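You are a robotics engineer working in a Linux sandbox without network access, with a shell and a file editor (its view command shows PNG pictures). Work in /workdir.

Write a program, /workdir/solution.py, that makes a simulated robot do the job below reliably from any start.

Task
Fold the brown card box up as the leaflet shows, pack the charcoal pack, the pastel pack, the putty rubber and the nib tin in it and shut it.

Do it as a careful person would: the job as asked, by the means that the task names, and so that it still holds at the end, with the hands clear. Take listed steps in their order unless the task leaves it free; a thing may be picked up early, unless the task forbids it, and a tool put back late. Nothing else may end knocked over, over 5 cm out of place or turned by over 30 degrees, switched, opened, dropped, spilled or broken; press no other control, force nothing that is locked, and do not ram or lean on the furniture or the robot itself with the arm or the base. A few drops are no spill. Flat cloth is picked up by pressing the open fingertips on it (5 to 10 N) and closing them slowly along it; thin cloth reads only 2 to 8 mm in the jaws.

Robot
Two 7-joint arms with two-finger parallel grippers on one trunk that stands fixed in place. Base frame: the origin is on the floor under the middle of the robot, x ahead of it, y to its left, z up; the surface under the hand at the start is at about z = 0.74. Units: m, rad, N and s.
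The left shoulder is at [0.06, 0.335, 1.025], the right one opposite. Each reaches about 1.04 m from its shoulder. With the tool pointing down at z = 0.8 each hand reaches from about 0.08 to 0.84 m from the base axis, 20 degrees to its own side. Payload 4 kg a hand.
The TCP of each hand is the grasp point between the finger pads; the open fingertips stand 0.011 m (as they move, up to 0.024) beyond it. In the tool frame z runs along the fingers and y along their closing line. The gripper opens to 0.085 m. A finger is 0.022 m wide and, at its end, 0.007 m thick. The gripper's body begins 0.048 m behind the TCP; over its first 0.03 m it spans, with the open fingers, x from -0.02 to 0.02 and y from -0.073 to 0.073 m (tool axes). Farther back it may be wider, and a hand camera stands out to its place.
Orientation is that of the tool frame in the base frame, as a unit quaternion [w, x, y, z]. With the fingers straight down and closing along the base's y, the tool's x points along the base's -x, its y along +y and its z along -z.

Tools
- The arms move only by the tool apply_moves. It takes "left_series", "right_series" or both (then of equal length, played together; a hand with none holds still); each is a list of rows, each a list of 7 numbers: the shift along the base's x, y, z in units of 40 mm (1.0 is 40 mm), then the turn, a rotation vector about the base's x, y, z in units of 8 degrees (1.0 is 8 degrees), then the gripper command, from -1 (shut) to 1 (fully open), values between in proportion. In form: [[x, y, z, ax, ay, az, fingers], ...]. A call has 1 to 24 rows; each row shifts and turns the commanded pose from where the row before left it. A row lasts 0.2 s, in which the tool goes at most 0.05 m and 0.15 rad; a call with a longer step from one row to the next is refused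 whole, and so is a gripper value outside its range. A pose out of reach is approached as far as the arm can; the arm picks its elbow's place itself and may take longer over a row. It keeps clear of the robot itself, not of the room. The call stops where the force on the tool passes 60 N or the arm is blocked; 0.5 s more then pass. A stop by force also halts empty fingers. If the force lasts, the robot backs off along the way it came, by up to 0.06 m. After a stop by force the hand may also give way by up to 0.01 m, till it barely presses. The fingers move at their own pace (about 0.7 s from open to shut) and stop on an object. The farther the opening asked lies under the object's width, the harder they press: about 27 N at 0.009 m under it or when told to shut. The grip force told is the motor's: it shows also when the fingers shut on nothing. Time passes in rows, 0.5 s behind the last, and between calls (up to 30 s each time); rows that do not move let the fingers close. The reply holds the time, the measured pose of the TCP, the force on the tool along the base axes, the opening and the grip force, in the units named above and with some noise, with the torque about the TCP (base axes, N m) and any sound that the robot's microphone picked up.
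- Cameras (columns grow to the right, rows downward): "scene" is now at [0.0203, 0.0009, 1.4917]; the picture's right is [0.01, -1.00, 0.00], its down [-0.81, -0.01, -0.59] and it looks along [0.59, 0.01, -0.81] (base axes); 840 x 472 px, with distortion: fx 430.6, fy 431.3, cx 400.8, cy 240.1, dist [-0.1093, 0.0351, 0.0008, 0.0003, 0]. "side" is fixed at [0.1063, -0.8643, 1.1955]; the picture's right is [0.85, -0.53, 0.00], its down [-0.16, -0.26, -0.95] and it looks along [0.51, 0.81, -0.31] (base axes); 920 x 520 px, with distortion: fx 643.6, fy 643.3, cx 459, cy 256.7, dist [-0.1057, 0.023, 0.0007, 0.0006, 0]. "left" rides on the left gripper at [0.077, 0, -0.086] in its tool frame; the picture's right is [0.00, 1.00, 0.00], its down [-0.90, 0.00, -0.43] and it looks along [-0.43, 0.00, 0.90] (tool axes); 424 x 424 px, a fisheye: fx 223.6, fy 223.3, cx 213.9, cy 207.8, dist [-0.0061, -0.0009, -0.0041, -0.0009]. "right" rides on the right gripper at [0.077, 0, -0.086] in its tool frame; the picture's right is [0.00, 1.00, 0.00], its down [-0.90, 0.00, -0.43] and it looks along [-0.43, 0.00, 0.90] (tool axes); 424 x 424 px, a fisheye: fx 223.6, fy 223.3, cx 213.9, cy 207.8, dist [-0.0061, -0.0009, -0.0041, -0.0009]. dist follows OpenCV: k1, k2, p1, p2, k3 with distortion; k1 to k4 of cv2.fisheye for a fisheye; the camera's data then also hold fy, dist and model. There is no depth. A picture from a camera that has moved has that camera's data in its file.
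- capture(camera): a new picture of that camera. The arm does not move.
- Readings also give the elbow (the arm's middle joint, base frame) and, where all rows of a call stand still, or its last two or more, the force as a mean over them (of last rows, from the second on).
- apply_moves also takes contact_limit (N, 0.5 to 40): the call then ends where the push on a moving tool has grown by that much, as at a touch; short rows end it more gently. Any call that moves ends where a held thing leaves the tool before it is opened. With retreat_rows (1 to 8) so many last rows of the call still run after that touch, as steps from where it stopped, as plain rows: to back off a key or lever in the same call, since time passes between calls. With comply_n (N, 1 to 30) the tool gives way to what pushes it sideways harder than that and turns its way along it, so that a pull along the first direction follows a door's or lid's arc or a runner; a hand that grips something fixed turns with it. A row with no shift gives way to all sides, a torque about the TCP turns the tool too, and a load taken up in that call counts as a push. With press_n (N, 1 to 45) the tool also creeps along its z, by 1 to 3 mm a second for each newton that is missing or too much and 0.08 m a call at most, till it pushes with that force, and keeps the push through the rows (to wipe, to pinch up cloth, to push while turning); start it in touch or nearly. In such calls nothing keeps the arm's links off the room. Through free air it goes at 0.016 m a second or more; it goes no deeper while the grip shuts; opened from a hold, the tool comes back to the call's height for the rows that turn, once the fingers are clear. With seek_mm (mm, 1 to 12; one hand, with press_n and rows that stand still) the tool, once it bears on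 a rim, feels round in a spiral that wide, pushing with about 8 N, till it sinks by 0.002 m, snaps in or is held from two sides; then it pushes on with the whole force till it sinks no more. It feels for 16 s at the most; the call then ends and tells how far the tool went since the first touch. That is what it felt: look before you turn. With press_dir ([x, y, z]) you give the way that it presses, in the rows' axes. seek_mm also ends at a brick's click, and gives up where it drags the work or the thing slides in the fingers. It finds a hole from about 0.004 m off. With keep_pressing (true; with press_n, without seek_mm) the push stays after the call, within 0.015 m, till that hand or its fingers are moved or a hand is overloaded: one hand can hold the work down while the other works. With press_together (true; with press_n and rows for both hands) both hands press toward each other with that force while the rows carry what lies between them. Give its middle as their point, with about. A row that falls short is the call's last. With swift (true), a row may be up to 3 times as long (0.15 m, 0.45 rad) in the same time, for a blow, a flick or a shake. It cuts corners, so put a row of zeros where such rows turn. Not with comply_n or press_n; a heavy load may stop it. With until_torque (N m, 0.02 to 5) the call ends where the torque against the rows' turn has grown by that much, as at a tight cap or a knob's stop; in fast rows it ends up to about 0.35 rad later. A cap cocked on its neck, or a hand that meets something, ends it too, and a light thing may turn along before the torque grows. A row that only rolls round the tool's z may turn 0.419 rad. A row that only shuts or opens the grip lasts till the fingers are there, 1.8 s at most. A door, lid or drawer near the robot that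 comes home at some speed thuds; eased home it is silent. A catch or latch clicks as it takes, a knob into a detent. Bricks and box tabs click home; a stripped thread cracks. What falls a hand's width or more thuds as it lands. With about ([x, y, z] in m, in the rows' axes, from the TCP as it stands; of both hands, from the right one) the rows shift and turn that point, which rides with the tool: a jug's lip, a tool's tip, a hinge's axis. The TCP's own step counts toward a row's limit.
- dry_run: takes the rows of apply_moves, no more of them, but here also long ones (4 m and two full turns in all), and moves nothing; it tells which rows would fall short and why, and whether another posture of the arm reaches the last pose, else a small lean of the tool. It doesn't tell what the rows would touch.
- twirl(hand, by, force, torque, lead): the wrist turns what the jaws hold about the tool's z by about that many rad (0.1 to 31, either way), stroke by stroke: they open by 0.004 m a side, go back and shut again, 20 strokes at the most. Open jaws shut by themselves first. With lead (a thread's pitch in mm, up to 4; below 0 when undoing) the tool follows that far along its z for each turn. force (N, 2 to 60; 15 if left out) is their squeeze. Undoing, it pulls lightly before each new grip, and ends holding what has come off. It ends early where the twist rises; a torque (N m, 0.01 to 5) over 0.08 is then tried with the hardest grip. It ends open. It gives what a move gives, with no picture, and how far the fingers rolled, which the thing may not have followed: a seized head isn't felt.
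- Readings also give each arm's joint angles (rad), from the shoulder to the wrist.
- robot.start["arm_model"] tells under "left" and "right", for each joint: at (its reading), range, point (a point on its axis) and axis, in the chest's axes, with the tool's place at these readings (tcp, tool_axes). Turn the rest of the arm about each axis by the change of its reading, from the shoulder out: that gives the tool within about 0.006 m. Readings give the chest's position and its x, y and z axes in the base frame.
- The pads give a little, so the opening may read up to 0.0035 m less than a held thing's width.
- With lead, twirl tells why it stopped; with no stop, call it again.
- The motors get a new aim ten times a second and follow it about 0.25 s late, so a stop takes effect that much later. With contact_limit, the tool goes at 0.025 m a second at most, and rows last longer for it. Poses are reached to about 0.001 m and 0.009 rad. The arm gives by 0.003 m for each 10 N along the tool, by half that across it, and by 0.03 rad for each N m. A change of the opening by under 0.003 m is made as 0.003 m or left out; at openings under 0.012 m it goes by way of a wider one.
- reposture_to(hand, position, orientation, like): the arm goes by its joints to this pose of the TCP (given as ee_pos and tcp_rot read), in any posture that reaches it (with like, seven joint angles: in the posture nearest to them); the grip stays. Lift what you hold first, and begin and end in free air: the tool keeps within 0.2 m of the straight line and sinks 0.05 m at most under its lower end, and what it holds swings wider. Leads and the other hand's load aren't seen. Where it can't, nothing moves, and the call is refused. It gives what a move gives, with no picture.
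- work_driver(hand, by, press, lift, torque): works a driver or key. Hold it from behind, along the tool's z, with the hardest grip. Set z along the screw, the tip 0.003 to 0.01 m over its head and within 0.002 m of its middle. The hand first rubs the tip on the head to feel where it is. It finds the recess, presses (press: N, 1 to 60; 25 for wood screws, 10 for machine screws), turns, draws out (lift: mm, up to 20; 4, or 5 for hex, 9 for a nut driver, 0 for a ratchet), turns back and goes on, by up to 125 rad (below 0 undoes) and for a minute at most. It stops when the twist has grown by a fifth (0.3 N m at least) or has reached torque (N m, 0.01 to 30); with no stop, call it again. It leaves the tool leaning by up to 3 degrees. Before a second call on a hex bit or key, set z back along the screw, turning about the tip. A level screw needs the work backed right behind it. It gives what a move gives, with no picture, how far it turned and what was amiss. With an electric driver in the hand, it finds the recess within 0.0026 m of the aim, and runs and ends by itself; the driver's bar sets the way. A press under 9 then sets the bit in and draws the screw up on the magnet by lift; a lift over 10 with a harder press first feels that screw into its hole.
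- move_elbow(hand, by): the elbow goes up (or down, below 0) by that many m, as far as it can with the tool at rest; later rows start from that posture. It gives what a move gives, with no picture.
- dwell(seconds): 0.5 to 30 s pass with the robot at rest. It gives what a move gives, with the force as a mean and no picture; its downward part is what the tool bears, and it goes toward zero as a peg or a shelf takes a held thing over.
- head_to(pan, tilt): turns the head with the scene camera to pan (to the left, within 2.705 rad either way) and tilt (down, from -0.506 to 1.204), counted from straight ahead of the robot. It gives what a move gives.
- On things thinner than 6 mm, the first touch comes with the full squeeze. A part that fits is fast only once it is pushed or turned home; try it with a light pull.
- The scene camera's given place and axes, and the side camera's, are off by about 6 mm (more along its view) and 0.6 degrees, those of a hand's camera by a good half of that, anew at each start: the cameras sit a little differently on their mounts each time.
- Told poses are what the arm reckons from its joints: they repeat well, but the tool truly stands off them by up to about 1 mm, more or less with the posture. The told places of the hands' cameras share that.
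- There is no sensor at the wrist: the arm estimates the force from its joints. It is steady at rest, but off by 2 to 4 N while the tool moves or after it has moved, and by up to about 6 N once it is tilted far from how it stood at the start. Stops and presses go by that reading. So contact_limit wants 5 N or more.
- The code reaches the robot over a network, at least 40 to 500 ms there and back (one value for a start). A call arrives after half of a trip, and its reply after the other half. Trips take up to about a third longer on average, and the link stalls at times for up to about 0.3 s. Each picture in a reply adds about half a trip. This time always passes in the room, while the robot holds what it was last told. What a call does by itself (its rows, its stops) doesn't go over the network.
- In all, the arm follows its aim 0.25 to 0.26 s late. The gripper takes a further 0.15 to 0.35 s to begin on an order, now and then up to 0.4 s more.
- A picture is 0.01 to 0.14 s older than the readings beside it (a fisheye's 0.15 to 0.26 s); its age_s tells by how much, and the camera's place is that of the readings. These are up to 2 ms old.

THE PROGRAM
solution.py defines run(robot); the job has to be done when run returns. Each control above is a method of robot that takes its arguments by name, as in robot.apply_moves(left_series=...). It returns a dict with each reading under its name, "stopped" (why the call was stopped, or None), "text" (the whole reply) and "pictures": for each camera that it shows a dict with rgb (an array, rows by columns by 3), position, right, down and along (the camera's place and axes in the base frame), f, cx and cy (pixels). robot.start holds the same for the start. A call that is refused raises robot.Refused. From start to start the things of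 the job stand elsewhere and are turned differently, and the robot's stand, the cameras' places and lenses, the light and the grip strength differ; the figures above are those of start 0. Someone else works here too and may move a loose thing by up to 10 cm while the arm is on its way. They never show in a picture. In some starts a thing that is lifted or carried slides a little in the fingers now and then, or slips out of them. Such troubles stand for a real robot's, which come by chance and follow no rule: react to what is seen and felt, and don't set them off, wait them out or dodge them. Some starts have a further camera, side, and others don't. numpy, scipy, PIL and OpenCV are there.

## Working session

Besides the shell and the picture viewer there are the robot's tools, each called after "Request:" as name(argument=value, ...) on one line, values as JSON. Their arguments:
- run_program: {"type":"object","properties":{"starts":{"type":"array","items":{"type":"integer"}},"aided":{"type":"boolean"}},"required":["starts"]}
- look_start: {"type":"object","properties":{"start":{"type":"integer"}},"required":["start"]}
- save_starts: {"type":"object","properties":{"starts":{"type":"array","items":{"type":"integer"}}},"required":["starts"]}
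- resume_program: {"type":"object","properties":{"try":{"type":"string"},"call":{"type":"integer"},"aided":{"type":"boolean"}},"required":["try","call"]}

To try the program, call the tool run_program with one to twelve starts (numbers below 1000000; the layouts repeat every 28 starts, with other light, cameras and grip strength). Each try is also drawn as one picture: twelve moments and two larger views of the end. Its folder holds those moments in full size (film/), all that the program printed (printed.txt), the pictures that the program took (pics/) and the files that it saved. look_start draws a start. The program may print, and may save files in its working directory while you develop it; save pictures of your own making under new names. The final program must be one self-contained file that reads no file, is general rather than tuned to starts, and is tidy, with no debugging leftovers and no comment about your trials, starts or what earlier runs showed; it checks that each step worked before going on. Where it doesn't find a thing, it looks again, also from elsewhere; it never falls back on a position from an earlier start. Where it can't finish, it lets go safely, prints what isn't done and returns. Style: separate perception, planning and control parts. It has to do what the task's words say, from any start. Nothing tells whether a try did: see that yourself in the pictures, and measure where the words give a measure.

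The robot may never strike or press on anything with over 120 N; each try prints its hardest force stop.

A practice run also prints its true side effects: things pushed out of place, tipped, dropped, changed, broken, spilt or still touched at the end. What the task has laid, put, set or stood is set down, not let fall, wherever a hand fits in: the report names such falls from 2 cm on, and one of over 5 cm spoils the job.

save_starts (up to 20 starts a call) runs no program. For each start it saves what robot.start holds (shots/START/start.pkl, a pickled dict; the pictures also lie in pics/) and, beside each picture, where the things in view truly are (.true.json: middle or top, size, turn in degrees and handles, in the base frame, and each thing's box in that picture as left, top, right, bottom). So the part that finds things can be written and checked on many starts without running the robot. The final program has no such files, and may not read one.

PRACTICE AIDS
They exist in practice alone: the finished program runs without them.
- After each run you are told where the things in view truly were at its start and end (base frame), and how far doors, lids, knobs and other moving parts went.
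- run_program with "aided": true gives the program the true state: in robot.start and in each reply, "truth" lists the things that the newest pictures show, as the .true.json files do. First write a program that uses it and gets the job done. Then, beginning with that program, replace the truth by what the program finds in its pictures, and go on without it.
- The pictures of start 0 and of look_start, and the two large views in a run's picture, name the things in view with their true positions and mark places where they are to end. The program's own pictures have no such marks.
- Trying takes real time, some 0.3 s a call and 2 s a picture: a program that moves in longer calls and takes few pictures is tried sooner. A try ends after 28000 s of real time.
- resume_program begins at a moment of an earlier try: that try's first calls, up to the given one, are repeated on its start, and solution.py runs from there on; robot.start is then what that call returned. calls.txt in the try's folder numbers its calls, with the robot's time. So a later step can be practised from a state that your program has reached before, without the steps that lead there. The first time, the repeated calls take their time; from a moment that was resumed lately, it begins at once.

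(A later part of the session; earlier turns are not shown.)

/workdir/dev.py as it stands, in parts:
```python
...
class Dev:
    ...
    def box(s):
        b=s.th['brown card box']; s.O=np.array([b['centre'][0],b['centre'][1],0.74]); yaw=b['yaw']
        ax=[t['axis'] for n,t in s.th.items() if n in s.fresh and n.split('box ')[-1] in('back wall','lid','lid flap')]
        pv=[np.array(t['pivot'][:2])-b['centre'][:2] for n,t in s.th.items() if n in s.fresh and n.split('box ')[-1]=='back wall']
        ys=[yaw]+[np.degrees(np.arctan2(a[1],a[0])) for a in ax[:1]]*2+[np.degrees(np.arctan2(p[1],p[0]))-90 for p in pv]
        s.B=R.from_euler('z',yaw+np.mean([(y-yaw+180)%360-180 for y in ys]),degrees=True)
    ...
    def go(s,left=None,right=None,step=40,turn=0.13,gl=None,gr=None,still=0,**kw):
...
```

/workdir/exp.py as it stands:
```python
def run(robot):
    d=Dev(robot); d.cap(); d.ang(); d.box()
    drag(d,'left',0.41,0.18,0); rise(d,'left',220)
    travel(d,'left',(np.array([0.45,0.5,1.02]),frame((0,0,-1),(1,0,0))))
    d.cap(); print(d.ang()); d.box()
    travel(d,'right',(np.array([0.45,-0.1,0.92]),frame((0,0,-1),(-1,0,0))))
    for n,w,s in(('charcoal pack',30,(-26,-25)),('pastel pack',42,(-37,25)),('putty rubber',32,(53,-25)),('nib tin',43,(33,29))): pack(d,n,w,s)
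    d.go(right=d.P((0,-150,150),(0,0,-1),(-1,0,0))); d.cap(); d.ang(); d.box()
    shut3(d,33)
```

```bash
mkdir -p /workdir/src /workdir/old; cd /workdir; cp dev.py kin.py steps.py exp.py old/
cat > src/1_model.py <<'E'
"""Fold the card box as its leaflet shows, pack the four goods and shut the lid.

Lengths are in mm and angles in degrees. The table frame is the robot's base frame
lowered onto the table top. The box frame has its origin under the middle of the
box's floor, x to the box's right and y toward its lid.
"""
from typing import NamedTuple

import cv2
import numpy as np
from scipy import ndimage
from scipy.optimize import least_squares
from scipy.spatial.transform import Rotation

HANDS = ("left", "right")
OTHER = {"left": "right", "right": "left"}
SIGN = {"left": -1, "right": 1}
TABLE = np.array([0.0, 0.0, 740.0])
UP = np.array([0.0, 0.0, 1.0])


class Trouble(Exception):
    """A step did not go as planned."""


# ---------------------------------------------------------------------------
# Geometry and the model of the box
# ---------------------------------------------------------------------------

def sin(degrees):
    return np.sin(np.radians(degrees))


def cos(degrees):
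    return np.cos(np.radians(degrees))


def heading(degrees):
    return np.array([cos(degrees), sin(degrees)])


def wrap(degrees, period=360):
    return (degrees + period / 2) % period - period / 2


def unit(vector):
    vector = np.asarray(vector, float)
    return vector / np.maximum(np.linalg.norm(vector, axis=-1, keepdims=True), 1e-9)


def turning(vector):
    """The matrix of a rotation vector given in degrees."""
    return Rotation.from_rotvec(np.radians(vector)).as_matrix()


class Place(NamedTuple):
    """Where a thing lies on the table."""
    x: float
    y: float
    yaw: float

    def rotation(self):
        return turning(UP * self.yaw)

    def to_table(self, points):
        return np.asarray(points) @ self.rotation().T + (self.x, self.y, 0)

    def to_own(self, points):
        return (np.asarray(points) - (self.x, self.y, 0)) @ self.rotation()


CARD = 3.0
HALF_WIDTH = 91.5
HALF_DEPTH = 76.6
WALL = 47.0
LID = 142.9


class Panel(NamedTuple):
    """A panel of the flat blank; it folds up about a line through `hinge`."""
    parent: str
    hinge: tuple
    outward: tuple
    outline: list


def blank_panels():
    def band(half, y, far_half, far_y):
        return [(-half, y), (half, y), (far_half, far_y), (-far_half, far_y)]

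    panels = {
        "floor": Panel("", (0, 0), (0, 1), band(91.5, -76.6, 91.5, 76.6)),
        "front wall": Panel("floor", (0, -76.6), (0, -1), band(91.5, -76.6, 91.5, -123.5)),
        "wall top": Panel("front wall", (0, -123.5), (0, -1), band(88, -123.5, 88, -130.4)),
        "inner wall": Panel("wall top", (0, -130.4), (0, -1), band(88, -130.4, 87, -177.5)),
        "back wall": Panel("floor", (0, 76.6), (0, 1), band(91.5, 76.6, 91.5, 123.6)),
        "lid": Panel("back wall", (0, 123.6), (0, 1), band(87, 123.6, 87, 266.5)),
        "lid flap": Panel("lid", (0, 266.5), (0, 1), band(81, 266.5, 72, 304)),
    }
    pairs = {
        "side": Panel("floor", (91.5, 0), (1, 0),
                      [(91.5, -73.2), (138.8, -73.2), (138.8, 73.2), (91.5, 73.2)]),
        "back ear": Panel("side", (116, 73.2), (0, 1),
                          [(94, 73.2), (138, 73.2), (138, 108), (128, 126.4), (94, 126.4)]),
        "front ear": Panel("side", (116, -73.2), (0, -1),
                           [(94, -73.2), (138, -73.2), (138, -114), (128, -131.6), (94, -131.6)]),
        "lid wing": Panel("lid", (87, 200), (1, 0),
                          [(87, 128.5), (100, 135.5), (110, 145), (119, 157.5), (126, 172),
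                           (126, 246), (87, 259)]),
    }
    for side, sign in SIGN.items():
        for name, panel in pairs.items():
            mirror = np.array([sign, 1])
            parent = f"{side} side" if panel.parent == "side" else panel.parent
            panels[f"{side} {name}"] = Panel(parent, *(mirror * part for part in panel[1:]))
    return {name: Panel(p.parent, *(np.array(part, float) for part in p[1:]))
            for name, p in panels.items()}


PANELS = blank_panels()
FLAT = {name: 0.0 for name in PANELS if name != "floor"}


class Box(NamedTuple):
    """The state of the box. Tipped, it lies on back wall and lid with its tray raised."""
    place: Place
    angles: dict
    tipped: bool = False

    def folded(self, angles):
        return self._replace(angles={**self.angles, **angles})

    def frames(self):
        """For each panel, the 4 x 4 map from the flat blank to the box frame."""
        frames = {"floor": np.eye(4)}
        for name, angle in self.angles.items():
            panel = PANELS[name]
            pivot = np.r_[panel.hinge, CARD / 2]
            fold = np.eye(4)
            fold[:3, :3] = turning(np.array([panel.outward[1], -panel.outward[0], 0]) * angle)
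            fold[:3, 3] = pivot - fold[:3, :3] @ pivot
            frames[name] = frames[panel.parent] @ fold
        if self.tipped:
            ground = np.linalg.inv(frames["back wall"])
            frames = {name: ground @ frame for name, frame in frames.items()}
        return frames

    def faces(self, height=CARD / 2):
        """For each panel, its corners in the box frame."""
        return {name: PANELS[name].outline @ frame[:3, :2].T + frame[:3, 2] * height + frame[:3, 3]
                for name, frame in self.frames().items()}

    def rim_points(self):
        """Points along all panel edges, in the box frame."""
        return np.vstack([np.linspace(face, np.roll(face, 1, 0), 4, endpoint=False).reshape(-1, 3)
                          for face in self.faces().values()])


class Good(NamedTuple):
    """A thing to pack: its size and its seat in the box frame."""
    length: float
    width: float
    height: float
    seat: tuple


GOODS = {
    "charcoal pack": Good(100, 30, 18, (-26, -25)),
    "pastel pack": Good(78, 42, 18, (-37, 25)),
    "putty rubber": Good(42, 32, 17, (53, -25)),
    "nib tin": Good(43, 43, 18, (33, 29)),
}


E
cat > src/3_planning.py <<'E'
# ---------------------------------------------------------------------------
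# Planning: tool poses and the routines made of them
# ---------------------------------------------------------------------------

class Aim(NamedTuple):
    """A pose of the TCP with an opening of the jaws."""
    pos: np.ndarray
    rot: np.ndarray
    width: float

    def at(self, place):
        return Aim(place.to_table(self.pos), place.rotation() @ self.rot, self.width)

    def moved(self, shift):
        return self._replace(pos=self.pos + shift)


class Stroke(NamedTuple):
    """One move of a routine. With `fly`, the hand first comes over from its parking place."""
    ways: dict
    step: float = 12
    still: int = 0
    pause: float = 0
    press: float = 0
    limit: float = 15
    fly: bool = False


def finger_length(width):
    """How far the fingertips stand beyond the TCP; they swing on links as they open."""
    return 23.8 - 57.15 + np.sqrt(57.15 ** 2 - (width / 2 - 5) ** 2)


def aim(point, width, camera, lean=(0, 0), finger=(0, 0), corner=0):
    """The pose that puts the fingertips at a point.

    The camera stands out toward `camera` and the wrist leans by the vector `lean`.
    With `finger`, the point is on the inner face of the finger on that side; with
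    `corner`, it lies that far toward the camera.
    """
    along = turning((-lean[1], lean[0], 0)) @ -UP
    closing = unit(np.cross(along, np.r_[camera, 0]))
    rot = np.column_stack([np.cross(closing, along), closing, along])
    spot = (corner, np.sign(closing[:2] @ finger) * width / 2, finger_length(width))
    return Aim(np.asarray(point, float) - rot @ spot, rot, width)


def placed(routine, place):
    """A routine given in the box frame, brought into the table frame."""
    return [stroke._replace(ways={hand: [a.at(place) for a in aims]
                                  for hand, aims in stroke.ways.items()})
            for stroke in routine]


def aims_of(routine, hand):
    return [a for stroke in routine for a in stroke.ways.get(hand, [])]


def holding(hand, spot, toward, force, lean=30, width=60, camera_on_top=True):
    """Press the card onto the table and stay, leaning out of the other hand's way."""
    away = heading(toward)

    def at(z):
        return aim((*spot, z), width, -away if camera_on_top else away, away * lean)

    return [Stroke({hand: [at(110)]}, fly=True),
            Stroke({hand: [at(12)]}, step=30),
            Stroke({hand: [at(12)]}, press=force)]


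def creasing(hand, name, top, camera, along=0.0, tilt=25, start=0.0):
    """Bend a panel from `start` to `top` and wait there; it springs back about two fifths.

    A panel that lies flat is first lifted by the friction of a finger on its edge.
    """
    panel = PANELS[name]
    out = panel.outward
    across = np.array([-out[1], out[0]])
    length = ((panel.outline - panel.hinge) @ out).max()

    def at(reach, z, lean=7):
        spot = panel.hinge + across * along + out * reach
        return aim((*spot, z), 40, across * camera, out * lean, finger=out)

    def behind(angle):
        lean = np.interp(angle, (60, 120), (7, tilt))
        if angle < 85:
            return at(length * cos(angle) + 1.5 * sin(angle) - 5,
                      max(2, length * sin(angle) - 14), lean)
        return at(0.72 * length * cos(angle) - 1.5, 0.72 * length * sin(angle), lean)

    routine = [Stroke({hand: [at(length + 8, 110)]}, fly=True),
               Stroke({hand: [at(length + 8, 10)]}, step=30)]
    if start < 15:
        grip = length - 14
        arc = [at(grip * cos(a), (length - 3) * sin(a) - 2) for a in range(8, 49, 8)]
        routine += [Stroke({hand: [at(length + 8, -2), at(grip, -2)]}, step=8, still=1, limit=35),
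                    Stroke({hand: arc}, step=6, limit=30),
                    Stroke({hand: [at(length + 8, 25), at(length + 8, 2)]}, step=30)]
    clear = length * cos(0.55 * top) + 12
    back = [behind(a) for a in np.arange(top - 15, 0.55 * top, -15)]
    return routine + [
        Stroke({hand: [behind(a) for a in np.linspace(12, top, 16)]}, step=10, pause=8, limit=25),
        Stroke({hand: back + [at(clear, 28, 10), at(clear, 75, 10)]}, step=15)]


def ear_folding(side, ends):
    """Sweep the ears of a side inward, pinch each against its wall and set the wall upright."""
    sign = SIGN[side]

    def at(x, y, width, z=13, lean=0):
        return aim((sign * x, y, z), width, (0, -1), (0, lean), finger=(-sign, 0))

    routine = []
    for end in ends:
        def ear(x, beyond, width, z=13):
            return at(x, end * (73.2 + beyond), width, z, -8 * end)

        routine += [
            Stroke({side: [ear(126, 35, 0, 85)]}, step=40, fly=not routine),
            Stroke({side: [ear(126, 35, 0), ear(100, 35, 0), ear(85, 33, 0), ear(72, 25, 0)]}, step=15),
            Stroke({side: [ear(66, 20, 50)]}, still=3),
            Stroke({side: [ear(62, 5, 50), ear(60, -15, 50), ear(62, -35, 50)]}, step=10),
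            Stroke({side: [ear(71, -35, 22)]}, step=3, still=2, pause=8),
            Stroke({side: [ear(55, -35, 55)]}, step=6, still=1),
            Stroke({side: [ear(53, -18, 55), ear(53, 0, 55), ear(53, 0, 55, 85)]}, step=15)]
    return routine + [
        Stroke({side: [at(60, 0, 50, 70), at(60, 0, 50, 25), at(40, 0, 50, 25)]}, step=15, still=4),
        Stroke({side: [at(60, 0, 50, 25), at(60, 0, 50, 80)]}, step=15)]


def at_front(y, z, width, lean=0, finger=0):
    """A pose of the right hand for the front wall, leaning out from the box by `lean`."""
    return aim((0, y, z), width, (-1, 0), (0, -lean), finger=(0, finger))


def front_curling():
    """Lift the end of the inner wall by friction, so that a finger fits under it."""
    def edge(out, z, lean=7):
        return at_front(-HALF_DEPTH - out, z, 60, lean, -1)

    arc = [edge(47 + 40 * cos(a), 47 * sin(a) - 2) for a in range(8, 73, 8)]
    return [Stroke({"right": [edge(109, 110)]}, fly=True),
            Stroke({"right": [edge(109, 10)]}, step=30),
            Stroke({"right": [edge(109, -2), edge(87, -2)]}, step=8, still=1, limit=35),
            Stroke({"right": arc}, step=8, limit=30),
            Stroke({"right": [edge(90, 45, 10), edge(125, 40, 15)]}, step=30)]


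def front_folding():
    """Raise the front wall, roll the inner wall over the ears and pinch the two together."""
    ramp = [at_front(-HALF_DEPTH - out, z, 0, lean) for out, z, lean in (
        (85, 8, 40), (76, 18, 38), (66, 38, 30), (49, 58, 15), (26, 72, 0), (0, 76, 0), (-15, 72, 0))]
    over = [at_front(-49, 62, 0, -4), at_front(-44, 52, 0, -10)]
    down = [at_front(-45, z, 40, lean, 1) for z, lean in ((42, -12), (30, -6), (18, 0), (8, 0))]
    pinch = [at_front(y, 8, width, 0, 1) for y, width in ((-47, 32), (-55, 24), (-63, 16), (-69, 10))]
    return [Stroke({"right": [at_front(-201, 40, 0, 30)]}, step=30, still=2),
            Stroke({"right": [at_front(-197, 6, 0, 40)]}, step=30),
            Stroke({"right": ramp}, step=10),
            Stroke({"right": over}, step=10, limit=25),
            Stroke({"right": [at_front(-45, 51, 40, -12, 1)]}, step=3, still=1),
            Stroke({"right": down}, step=6, limit=20),
            Stroke({"right": pinch}, step=3, still=2),
            Stroke({"right": [at_front(-73, 8, 0)]}, still=2, pause=2),
            Stroke({"right": [at_front(-73, 8, 24)]}, still=2),
            Stroke({"right": [at_front(-73, 75, 24)]}, step=25)]


def tab_pressing(x=0):
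    """Press on the wall's top until the tabs click into their slots."""
    def top(z):
        return at_front(-73, z, 0).moved((x, 0, 0))

    return [Stroke({"right": [top(75)]}, step=30, still=2),
            Stroke({"right": [top(55), top(41)]}, step=5, still=2, limit=35),
            Stroke({"right": [top(75)]}, step=20)]


def tray_tipping():
    """Fold the back wall by standing the tray up on it, then let the tray spring back."""
    def at(angle, out=149, height=40):
        spot = (0, HALF_DEPTH - out * cos(angle) + height * sin(angle) - 6,
                CARD / 2 + out * sin(angle) + height * cos(angle))
        return aim(spot, 0, (-1, 0), (np.interp(angle, (0, 60), (10, 28)),
                                      np.interp(angle, (0, 60, 90), (-15, -8, -8))))

    return [Stroke({"right": [at(0, 170, 110)]}, fly=True),
            Stroke({"right": [at(0, 167, 38)]}, step=25),
            Stroke({"right": [at(0)]}, step=8),
            Stroke({"right": [at(a) for a in range(6, 91, 6)]}, step=20, pause=8),
            Stroke({"right": [at(a) for a in range(84, 35, -6)] + [at(36, 180)]}, step=20)]


def side_grip(side, camera):
    """The left hand's pose astride a side wall, as a function of height and opening."""
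    return lambda z, width: aim((SIGN[side] * HALF_WIDTH, 0, z), width, (0, camera))


def front_grip(tilt=0.0):
    """The same astride the front wall, with the tray tipped by `tilt`."""
    pivot = np.array([0, HALF_DEPTH, CARD / 2])
    tip = turning((-tilt, 0, 0))

    def grip(z, width):
        level = aim((0, -73.2, z), width, (1, 0), (-0.6 * tilt, 0))
        return Aim(pivot + tip @ (level.pos - pivot), tip @ level.rot, width)

    return grip


def pinching(grip):
    return [Stroke({"left": [grip(110, 50)]}, fly=True),
            Stroke({"left": [grip(22, 50)]}, step=20),
            Stroke({"left": [grip(22, 0)]}, still=3)]


def righting(tilt):
    """Take the tipped tray by its front wall and set it down; the lid rises."""
    arc = [front_grip(a)(22, 0) for a in np.linspace(tilt, 0, 12)]
    return pinching(front_grip(tilt)) + [Stroke({"left": arc}, step=15)]


def sliding(grip, path):
    """Slide the pinched box along a path of places and let go; in the table frame."""
    return ([Stroke({"left": [grip(23, 0).at(place) for place in path]}, step=15)]
            + placed([Stroke({"left": [grip(22, 0)]}, still=1),
                      Stroke({"left": [grip(22, 32)]}, still=2),
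                      Stroke({"left": [grip(90, 32)]}, step=25)], path[-1]))


def setting_down(good, grip):
    """Lower a good that is held with the opening `grip` onto its seat and let go."""
    def at(z, width):
        return aim((*good.seat, z), good.width, (-1, 0))._replace(width=width)

    return [Stroke({"right": [at(75, grip)]}, step=30),
            Stroke({"right": [at(25, grip)]}, step=20),
            Stroke({"right": [at(10, grip)]}, step=6, still=1),
            Stroke({"right": [at(10, good.width + 8)]}, still=2),
            Stroke({"right": [at(90, good.width + 8)]}, step=25)]


def shutting(back_wall):
    """Shut the lid, starting with the back wall at this angle.

    The right hand keeps the box from sliding while the left swings the lid over.
    The left then spans the lid's hinge as a backstop and the right tucks the flap in.
    """
    def front(y, z, lean):
        return aim((0, y, z), 50, (0, 1), (0, -lean), corner=11)

    def rear(y, z, lean, width=0):
        return aim((0, y, z), width, (1, 0), (0, lean), finger=(0, -1))

    def raising(angle, out=9, lower=20):
        return rear(HALF_DEPTH + 190 * cos(angle) + out, 190 * sin(angle) - lower, 15)

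    def lid_spot(angle, reach):
        return np.array([HALF_DEPTH - reach * sin(angle), WALL + CARD / 2 + reach * cos(angle)])

    def on_lid(angle, reach, lean, width=0, back=0):
        surface = lid_spot(angle, reach) + heading(angle) * CARD / 2
        return rear(*(surface + heading(-lean) * back), lean, width)

    def on_flap(angle, fold, off=0):
        outward = heading(angle + fold)
        spot = lid_spot(angle, LID) + heading(angle + fold + 90) * 21 + outward * (CARD / 2 + off)
        return front(*spot, 20)

    swing = [raising(a) for a in np.linspace(back_wall, 90, 8)]
    swing += [on_lid(a, reach, lean, back=6) for a, reach, lean in (
        (10, 120, 25), (20, 120, 25), (30, 115, 28), (40, 110, 28), (50, 100, 28), (58, 85, 28))]
    return [
        Stroke({"right": [front(-105, 110, 38)]}, fly=True),
        Stroke({"right": [front(-92, 42, 38), front(-79, 42, 38)]}, step=20),
        Stroke({"left": [raising(back_wall, 45, -60)]}, fly=True),
        Stroke({"left": [raising(back_wall, 45)]}, step=25),
        Stroke({"left": swing[:11]}, step=20, limit=8),
        Stroke({"left": swing[11:12]}, limit=8),
        Stroke({"left": swing[12:]}, limit=8),
        Stroke({"left": [on_lid(58, 85, 20, back=3), on_lid(58, 85, 20, 68, back=3)]}, still=3),
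        Stroke({"left": [on_lid(62, 68, 24, 68, back=2), on_lid(68, 52, 31, 68)]}, step=8, still=1),
        Stroke({"left": [on_lid(68, 52, 31, 57)]}, still=2),
        Stroke({"right": [front(-105, 50, 30), front(-105, 95, 20), on_flap(68, 55)]}, step=20),
        Stroke({"right": [on_flap(68, fold) for fold in (70, 85, 100, 112)] + [on_flap(68, 112, -5)]},
               step=8, still=1),
        Stroke({"right": [on_flap(73, 110, -5), on_flap(78, 108, -5)],
                "left": [on_lid(73, 52, 26, 56), on_lid(78, 52, 21, 56)]}, step=5, still=1, limit=20),
        Stroke({"right": [on_flap(78, 100, 15), front(-110, 90, 20)]}, step=8),
        Stroke({"left": [on_lid(84, 52, 16, 56)]}, step=5, limit=20),
        Stroke({"left": [on_lid(84, 52, 16, 56).moved((0, 5, 30))]})]


def lid_pressing():
    """Press the lid down until it is level with the walls."""
    def at(z):
        return aim((0, -48, z), 60, (-1, 0), (0, 0))._replace(width=0)

    top = aim((0, -48, 110), 0, (-1, 0))
    return [Stroke({"right": [top]}, fly=True),
            Stroke({"right": [top.moved(UP * -40), top.moved(UP * -61)]}, step=6, still=2, limit=20),
            Stroke({"right": [top.moved(UP * -40)]}, step=8)]


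# ---------------------------------------------------------------------------
# Planning: reach, clearance and where on the table to work
# ---------------------------------------------------------------------------

SHOULDER = {"left": np.array([60.0, 335, 285]), "right": np.array([60.0, -335, 285])}
WRIST_BEHIND_TCP = 310
REACH = (270, 710)


class Kinematics:
    """One arm's joints, to choose postures that keep the elbow out and the joints free."""

    def __init__(self, start, hand):
        model = start["arm_model"][hand]
        chest = np.array(start["chest axes"]).T
        origin = np.array(start["chest position"]) * 1000 - TABLE
        self.outward = -SIGN[hand]
        self.zero = np.array(model["at"])
        self.low, self.high = np.array(model["range"]).T
        self.points = np.array(model["point"]) @ chest.T * 1000 + origin
        self.axes = unit(np.array(model["axis"]) @ chest.T)
        self.tcp = chest @ model["tcp"] * 1000 + origin
        self.tool = Rotation.from_matrix(chest @ np.array(model["tool_axes"]).T).as_matrix()

    def forward(self, joints):
        """The TCP's position and rotation, and the elbow's position."""
        turns = Rotation.from_rotvec(self.axes * (joints - self.zero)[:, None]).as_matrix()
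        rot, shift, links = np.eye(3), np.zeros(3), []
        for turn, point in zip(turns, self.points):
            links.append(rot @ point + shift)
            shift = shift + rot @ (point - turn @ point)
            rot = rot @ turn
        return rot @ self.tcp + shift, rot @ self.tool, links[3]

    def solve(self, target, seed):
        def misfit(joints):
            pos, rot, elbow = self.forward(joints)
            room = np.minimum(joints - self.low, self.high - joints)
            return np.r_[(pos - target.pos) * 0.03, (rot - target.rot).ravel() * 6,
                         (elbow[1] * self.outward - 470) * 0.001, np.maximum(0.45 - room, 0)]

        result = least_squares(misfit, seed, bounds=(self.low + 0.02, self.high - 0.02),
                               max_nfev=25, ftol=1e-3)
        return result.x, result.cost

    def posture(self, aims):
        """The joints at the first aim from which all are best followed, and the worst misfit."""
        picks = np.unique(np.linspace(0, len(aims) - 1, 7).astype(int))
        options = []
        for roll in (2.1, 0.0, -2.1):
            first, worst = self.solve(aims[0], np.array([-0.4, 0.8, -1.1, 1.5, 0.7, 1.3, roll]))
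            if any(abs(first[6] - other[6]) < 0.5 for other, _ in options):
                continue
            joints = first
            for index in picks[1:]:
                joints, cost = self.solve(aims[index], joints)
                worst = max(worst, cost)
            options.append((first, worst))
        return min(options, key=lambda option: option[1])


def hand_balls(aims):
    """Balls (x, y, z, radius) that cover the hand and wrist at each of the aims."""
    balls = []
    for pos, rot, width in aims:
        tip = finger_length(width)
        local = [(0, sign * (width / 2 + out), tip - back, radius) for sign in (-1, 1)
                 for out, back, radius in ((0, 9, 10), (4, 28, 12), (14, 50, 19))]
        local += [(0, 42, -65, 27), (0, -42, -65, 27), (0, 0, -95, 42), (77, 0, -90, 28),
                  (42, 0, -160, 42), (0, 0, -150, 45), (0, 0, -230, 48), (0, 0, -WRIST_BEHIND_TCP, 60)]
        local = np.array(local, float)
        balls.append(np.column_stack([local[:, :3] @ rot.T + pos, local[:, 3]]))
    return np.array(balls)


def gap_between(first, second):
    first, second = first.reshape(-1, 1, 4), second.reshape(1, -1, 4)
    return (np.linalg.norm(first[..., :3] - second[..., :3], axis=2) - first[..., 3] - second[..., 3]).min()


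class Work:
    """The room that a routine on the box takes, to be judged at any place on the table."""

    def __init__(self, box, routine):
        self.rim = box.rim_points()
        self.floor = box.faces()["floor"]
        self.balls = {hand: hand_balls(aims_of(routine, hand)) for hand in HANDS
                      if aims_of(routine, hand)}

    def margin(self, site, place):
        """The least room to spare in reach, toward the robot and on the table."""
        margins = [site.clearance(place.to_table(self.rim)).min(),
                   place.to_table(self.floor)[:, 0].min() - site.front + 20]
        for hand, balls in self.balls.items():
            centres, radii = place.to_table(balls[..., :3]), balls[..., 3]
            wrists = centres[:, -1]
            reach = np.linalg.norm(wrists - SHOULDER[hand], axis=1)
            margins += [reach.min() - REACH[0], REACH[1] - reach.max(),
                        np.linalg.norm(wrists[:, :2], axis=1).min() - 150,
                        np.linalg.norm(wrists[:, :2] - SHOULDER[OTHER[hand]][:2], axis=1).min() - 170,
                        (site.clearance(centres - UP * radii[..., None]) - radii).min() + 10]
        return min(margins)


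def best_place(site, box, routine, usual, turns=(0,)):
    """The place near the usual one that leaves the routine the most room."""
    work = Work(box, routine)
    places = [Place(usual.x + dx, usual.y + dy, usual.yaw + turn) for turn in turns
              for dx in range(-60, 91, 10) for dy in range(-90, 71, 10)]

    def merit(place):
        detour = np.hypot(place.x - usual.x, place.y - usual.y) + 2 * abs(place.yaw - usual.yaw)
        return min(work.margin(site, place), 25) - 0.06 * detour

    return max(places, key=merit)


def slide_path(site, box, goal):
    """Places from where the box is to the goal, on a way that keeps clear of other things."""
    start = np.array(box.place)
    goal = np.r_[goal[:2], start[2] + wrap(goal.yaw - start[2])]
    rim = box.rim_points()

    def path(shift, share):
        via = np.r_[(start[:2] + goal[:2]) / 2 + shift, start[2] + share * (goal[2] - start[2])]
        return [Place(*row) for row in np.vstack([np.linspace(start, via, 7), np.linspace(via, goal, 7)[1:]])]

    def cost(places):
        crowding = sum(max(0, 25 - site.clearance(place.to_table(rim)).min()) ** 2 for place in places)
        overhang = sum(max(0, site.front + 80 - place.x) ** 2 for place in places)
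        return crowding + overhang + np.linalg.norm(np.diff(places, axis=0), axis=1).sum()

    return min((path((dx, dy), share) for dx in (0, -40, 40) for dy in (0, 40, 80, 120, -40)
                for share in (0.5, 0.1, 0.9)), key=cost)


def side_stances(site, box, sides):
    """Ways to crease one of these sides where the box lies, roomiest first.

    Each is (side, working hand, holding routine, options for `creasing`).
    """
    stances = []
    for side in sides:
        sign = SIGN[side]
        for hand in HANDS:
            for camera in (-1, 1):
                for along in (0, -35, 35):
                    work = creasing(hand, f"{side} side", 150, camera, along)
                    worker = hand_balls(aims_of(work, hand)[::3])
                    for swing in (0, -35, 35, -70, 70):
                        hold = holding(OTHER[hand], (-sign * (35 + abs(swing) / 4), sign * along),
                                       90 + 90 * sign + swing, 32)
                        holder = hand_balls(aims_of(hold, OTHER[hand])[-1:])
                        apart = box.place.to_table(worker[:, -1, :3])[:, 1] \
                            - box.place.to_table(holder[0, -1, :3])[1]
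                        margin = min(Work(box, hold + work).margin(site, box.place) + 10, 40,
                                     gap_between(worker, holder) + 25, (-SIGN[hand] * apart).min() - 60)
                        merit = margin - 0.1 * abs(swing) - 0.1 * abs(along)
                        stances.append((merit, (side, hand, hold, dict(camera=camera, along=along))))
    return [stance for _, stance in sorted(stances, key=lambda entry: -entry[0])]


E
cat > src/4_control.py <<'E'
# ---------------------------------------------------------------------------
# Control
# ---------------------------------------------------------------------------

PARKING = {"left": np.array([400.0, 410, 250]), "right": np.array([390.0, -340, 250])}
FULL_WIDTH = 85


class Arms:
    """Plays routines on the two arms and keeps track of their commanded poses."""

    def __init__(self, robot):
        self.robot = robot
        self.reading = dict(robot.start)
        self.kinematics = {hand: Kinematics(robot.start, hand) for hand in HANDS}
        self.rest = {hand: self.kinematics[hand].posture([Aim(PARKING[hand], turning((0, 180, 0)), 0)])[0]
                     for hand in HANDS}
        self.aim = {hand: self.measured(hand) for hand in HANDS}
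        self.parked = set()
        self.pressing = set()
        self.heard = ""

    def measured(self, hand):
        rot = Rotation.from_quat(np.roll(self.reading[f"{hand}_tcp_rot"], -1)).as_matrix()
        return Aim(np.array(self.reading[f"{hand}_ee_pos"]) * 1000 - TABLE, rot,
                   min(self.reading[f"{hand}_width"] * 1000, FULL_WIDTH))

    def force(self, hand):
        return np.array(self.reading[f"{hand}_contact_force"])

    def call(self, control, **arguments):
        try:
            reply = getattr(self.robot, control)(**arguments)
        except self.robot.Refused as refusal:
            raise Trouble(f"{control} was refused: {refusal}") from refusal
        self.reading.update(reply)
        self.heard += str(reply.get("heard") or "")
        return reply

    def resync(self, hand):
        self.aim[hand] = self.measured(hand)._replace(width=self.aim[hand].width)

    def rows_toward(self, targets, step):
        """Rows that take the hands to their targets together."""
        legs = {}
        for hand, target in targets.items():
            now = self.aim[hand]
            legs[hand] = (target.pos - now.pos, Rotation.from_matrix(target.rot @ now.rot.T).as_rotvec(),
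                          target.width - now.width)
        count = max(max(np.linalg.norm(shift) / step, np.linalg.norm(turn) / min(0.13, 0.005 * step + 0.02),
                        abs(opening) / 10) for shift, turn, opening in legs.values())
        count = max(1, int(np.ceil(count - 1e-6)))
        return {hand: [[*(shift / count / 40), *(np.degrees(turn) / count / 8),
                        (self.aim[hand].width + opening * row / count) / FULL_WIDTH * 2 - 1]
                       for row in range(1, count + 1)]
                for hand, (shift, turn, opening) in legs.items()}

    def move(self, ways, step=45, still=0, **options):
        """Take the hands through their aims; a grip that ends by itself only interrupts this."""
        rows, waypoint = {hand: [] for hand in ways}, []
        for index, targets in enumerate(zip(*ways.values())):
            for hand, leg in self.rows_toward(dict(zip(ways, targets)), step).items():
                rows[hand] += leg
            waypoint += [index] * len(leg)
            self.aim.update(zip(ways, targets))
        for hand in ways:
            rows[hand] += [[0] * 6 + rows[hand][-1][6:]] * still
        waypoint += waypoint[-1:] * still
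        self.parked -= set(ways)
        self.pressing -= set(ways)
        for first in range(0, len(waypoint), 24):
            series = {f"{hand}_series": np.array(rows[hand][first:first + 24], float).round(6).tolist()
                      for hand in ways}
            stopped = self.call("apply_moves", **series, **options)["stopped"]
            if not stopped:
                continue
            for hand in ways:
                self.resync(hand)
            if "held thing" not in stopped or options:
                raise Trouble(stopped)
            row = int("".join(filter(str.isdigit, stopped.split("row")[1].split()[0])))
            done = waypoint[min(first + row, len(waypoint)) - 1]
            return self.move({hand: aims[done:] for hand, aims in ways.items()}, step, still)

    def press(self, hand, force):
        self.move({hand: [self.aim[hand]]}, still=4, press_n=force, press_dir=[0, 0, -1],
                  keep_pressing=True, comply_n=2)
        self.resync(hand)
        self.pressing.add(hand)
        if self.force(hand)[2] < force / 2:
            raise Trouble(f"the {hand} hand found nothing to press on")

    def parking_aim(self, hand, roll, width):
        joints = np.r_[self.rest[hand][:6], roll]
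        return Aim(PARKING[hand], self.kinematics[hand].forward(joints)[1], width), joints

    def overhead(self, hand, target):
        """The target raised to the parking height, or as high as the arm reaches there."""
        wrist = target.pos - target.rot[:, 2] * WRIST_BEHIND_TCP - SHOULDER[hand]
        room = np.sqrt(max((REACH[1] - 15) ** 2 - wrist[:2] @ wrist[:2], 0)) - wrist[2]
        return target.moved(UP * max(0, min(room, PARKING[hand][2] - 30 - target.pos[2])))

    def park(self, *hands):
        """Take the hands straight up and then out of the way."""
        for hand in hands:
            if hand not in self.parked:
                roll = self.reading[f"{hand}_joint angles"][6]
                parking, _ = self.parking_aim(hand, np.clip(roll, -2.6, 2.6), self.aim[hand].width)
                self.move({hand: [self.overhead(hand, self.aim[hand]), parking]})
                self.parked.add(hand)

    def fly(self, hand, aims):
        """Go by the parking place to the first aim, in a posture that suits all of them."""
        self.park(hand)
        posture, _ = self.kinematics[hand].posture(aims)
        parking, joints = self.parking_aim(hand, posture[6], self.aim[hand].width)
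        self.call("reposture_to", hand=hand, position=((parking.pos + TABLE) / 1000).tolist(),
                  orientation=np.roll(Rotation.from_matrix(parking.rot).as_quat(), 1).tolist(),
                  like=joints.tolist())
        self.aim[hand] = parking
        self.move({hand: [self.overhead(hand, aims[0]), aims[0]]})

    def check(self, hand, limit):
        """The hand must have arrived, without being pushed harder than the limit."""
        force = np.linalg.norm(self.force(hand))
        miss = np.linalg.norm(self.measured(hand).pos - self.aim[hand].pos)
        if force > limit or miss > 6 + force:
            self.resync(hand)
            raise Trouble(f"the {hand} hand is {miss:.0f} mm off its aim and feels {force:.0f} N")

    def perform(self, routine):
        for index, stroke in enumerate(routine):
            hand = next(iter(stroke.ways))
            if stroke.press:
                self.press(hand, stroke.press)
                continue
            if stroke.fly:
                self.fly(hand, aims_of(routine[index:], hand))
            else:
                self.move(stroke.ways, stroke.step, stroke.still)
            for hand in stroke.ways:
                self.check(hand, stroke.limit)
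            if stroke.pause:
                self.call("dwell", seconds=stroke.pause)

    def let_go(self):
        """Open what is pinched and park, the pressing hand last."""
        for hand in sorted(HANDS, key=lambda hand: hand in self.pressing):
            if hand not in self.parked:
                width = self.measured(hand).width
                if width > self.aim[hand].width + 1.5:
                    self.move({hand: [self.aim[hand]._replace(width=min(width + 20, FULL_WIDTH))]}, still=2)
                self.park(hand)


E
```

```text
(no output)
```

```bash
cd /workdir; ls; wc -l src/*
```

```text
cam.py
dev.py
exp.py
kin.py
mont.py
old
pics
runs
shots
show_truth.py
solution.py
src
start0
steps.py
topall.py
  174 src/1_model.py
  466 src/3_planning.py
  155 src/4_control.py
  795 total
```

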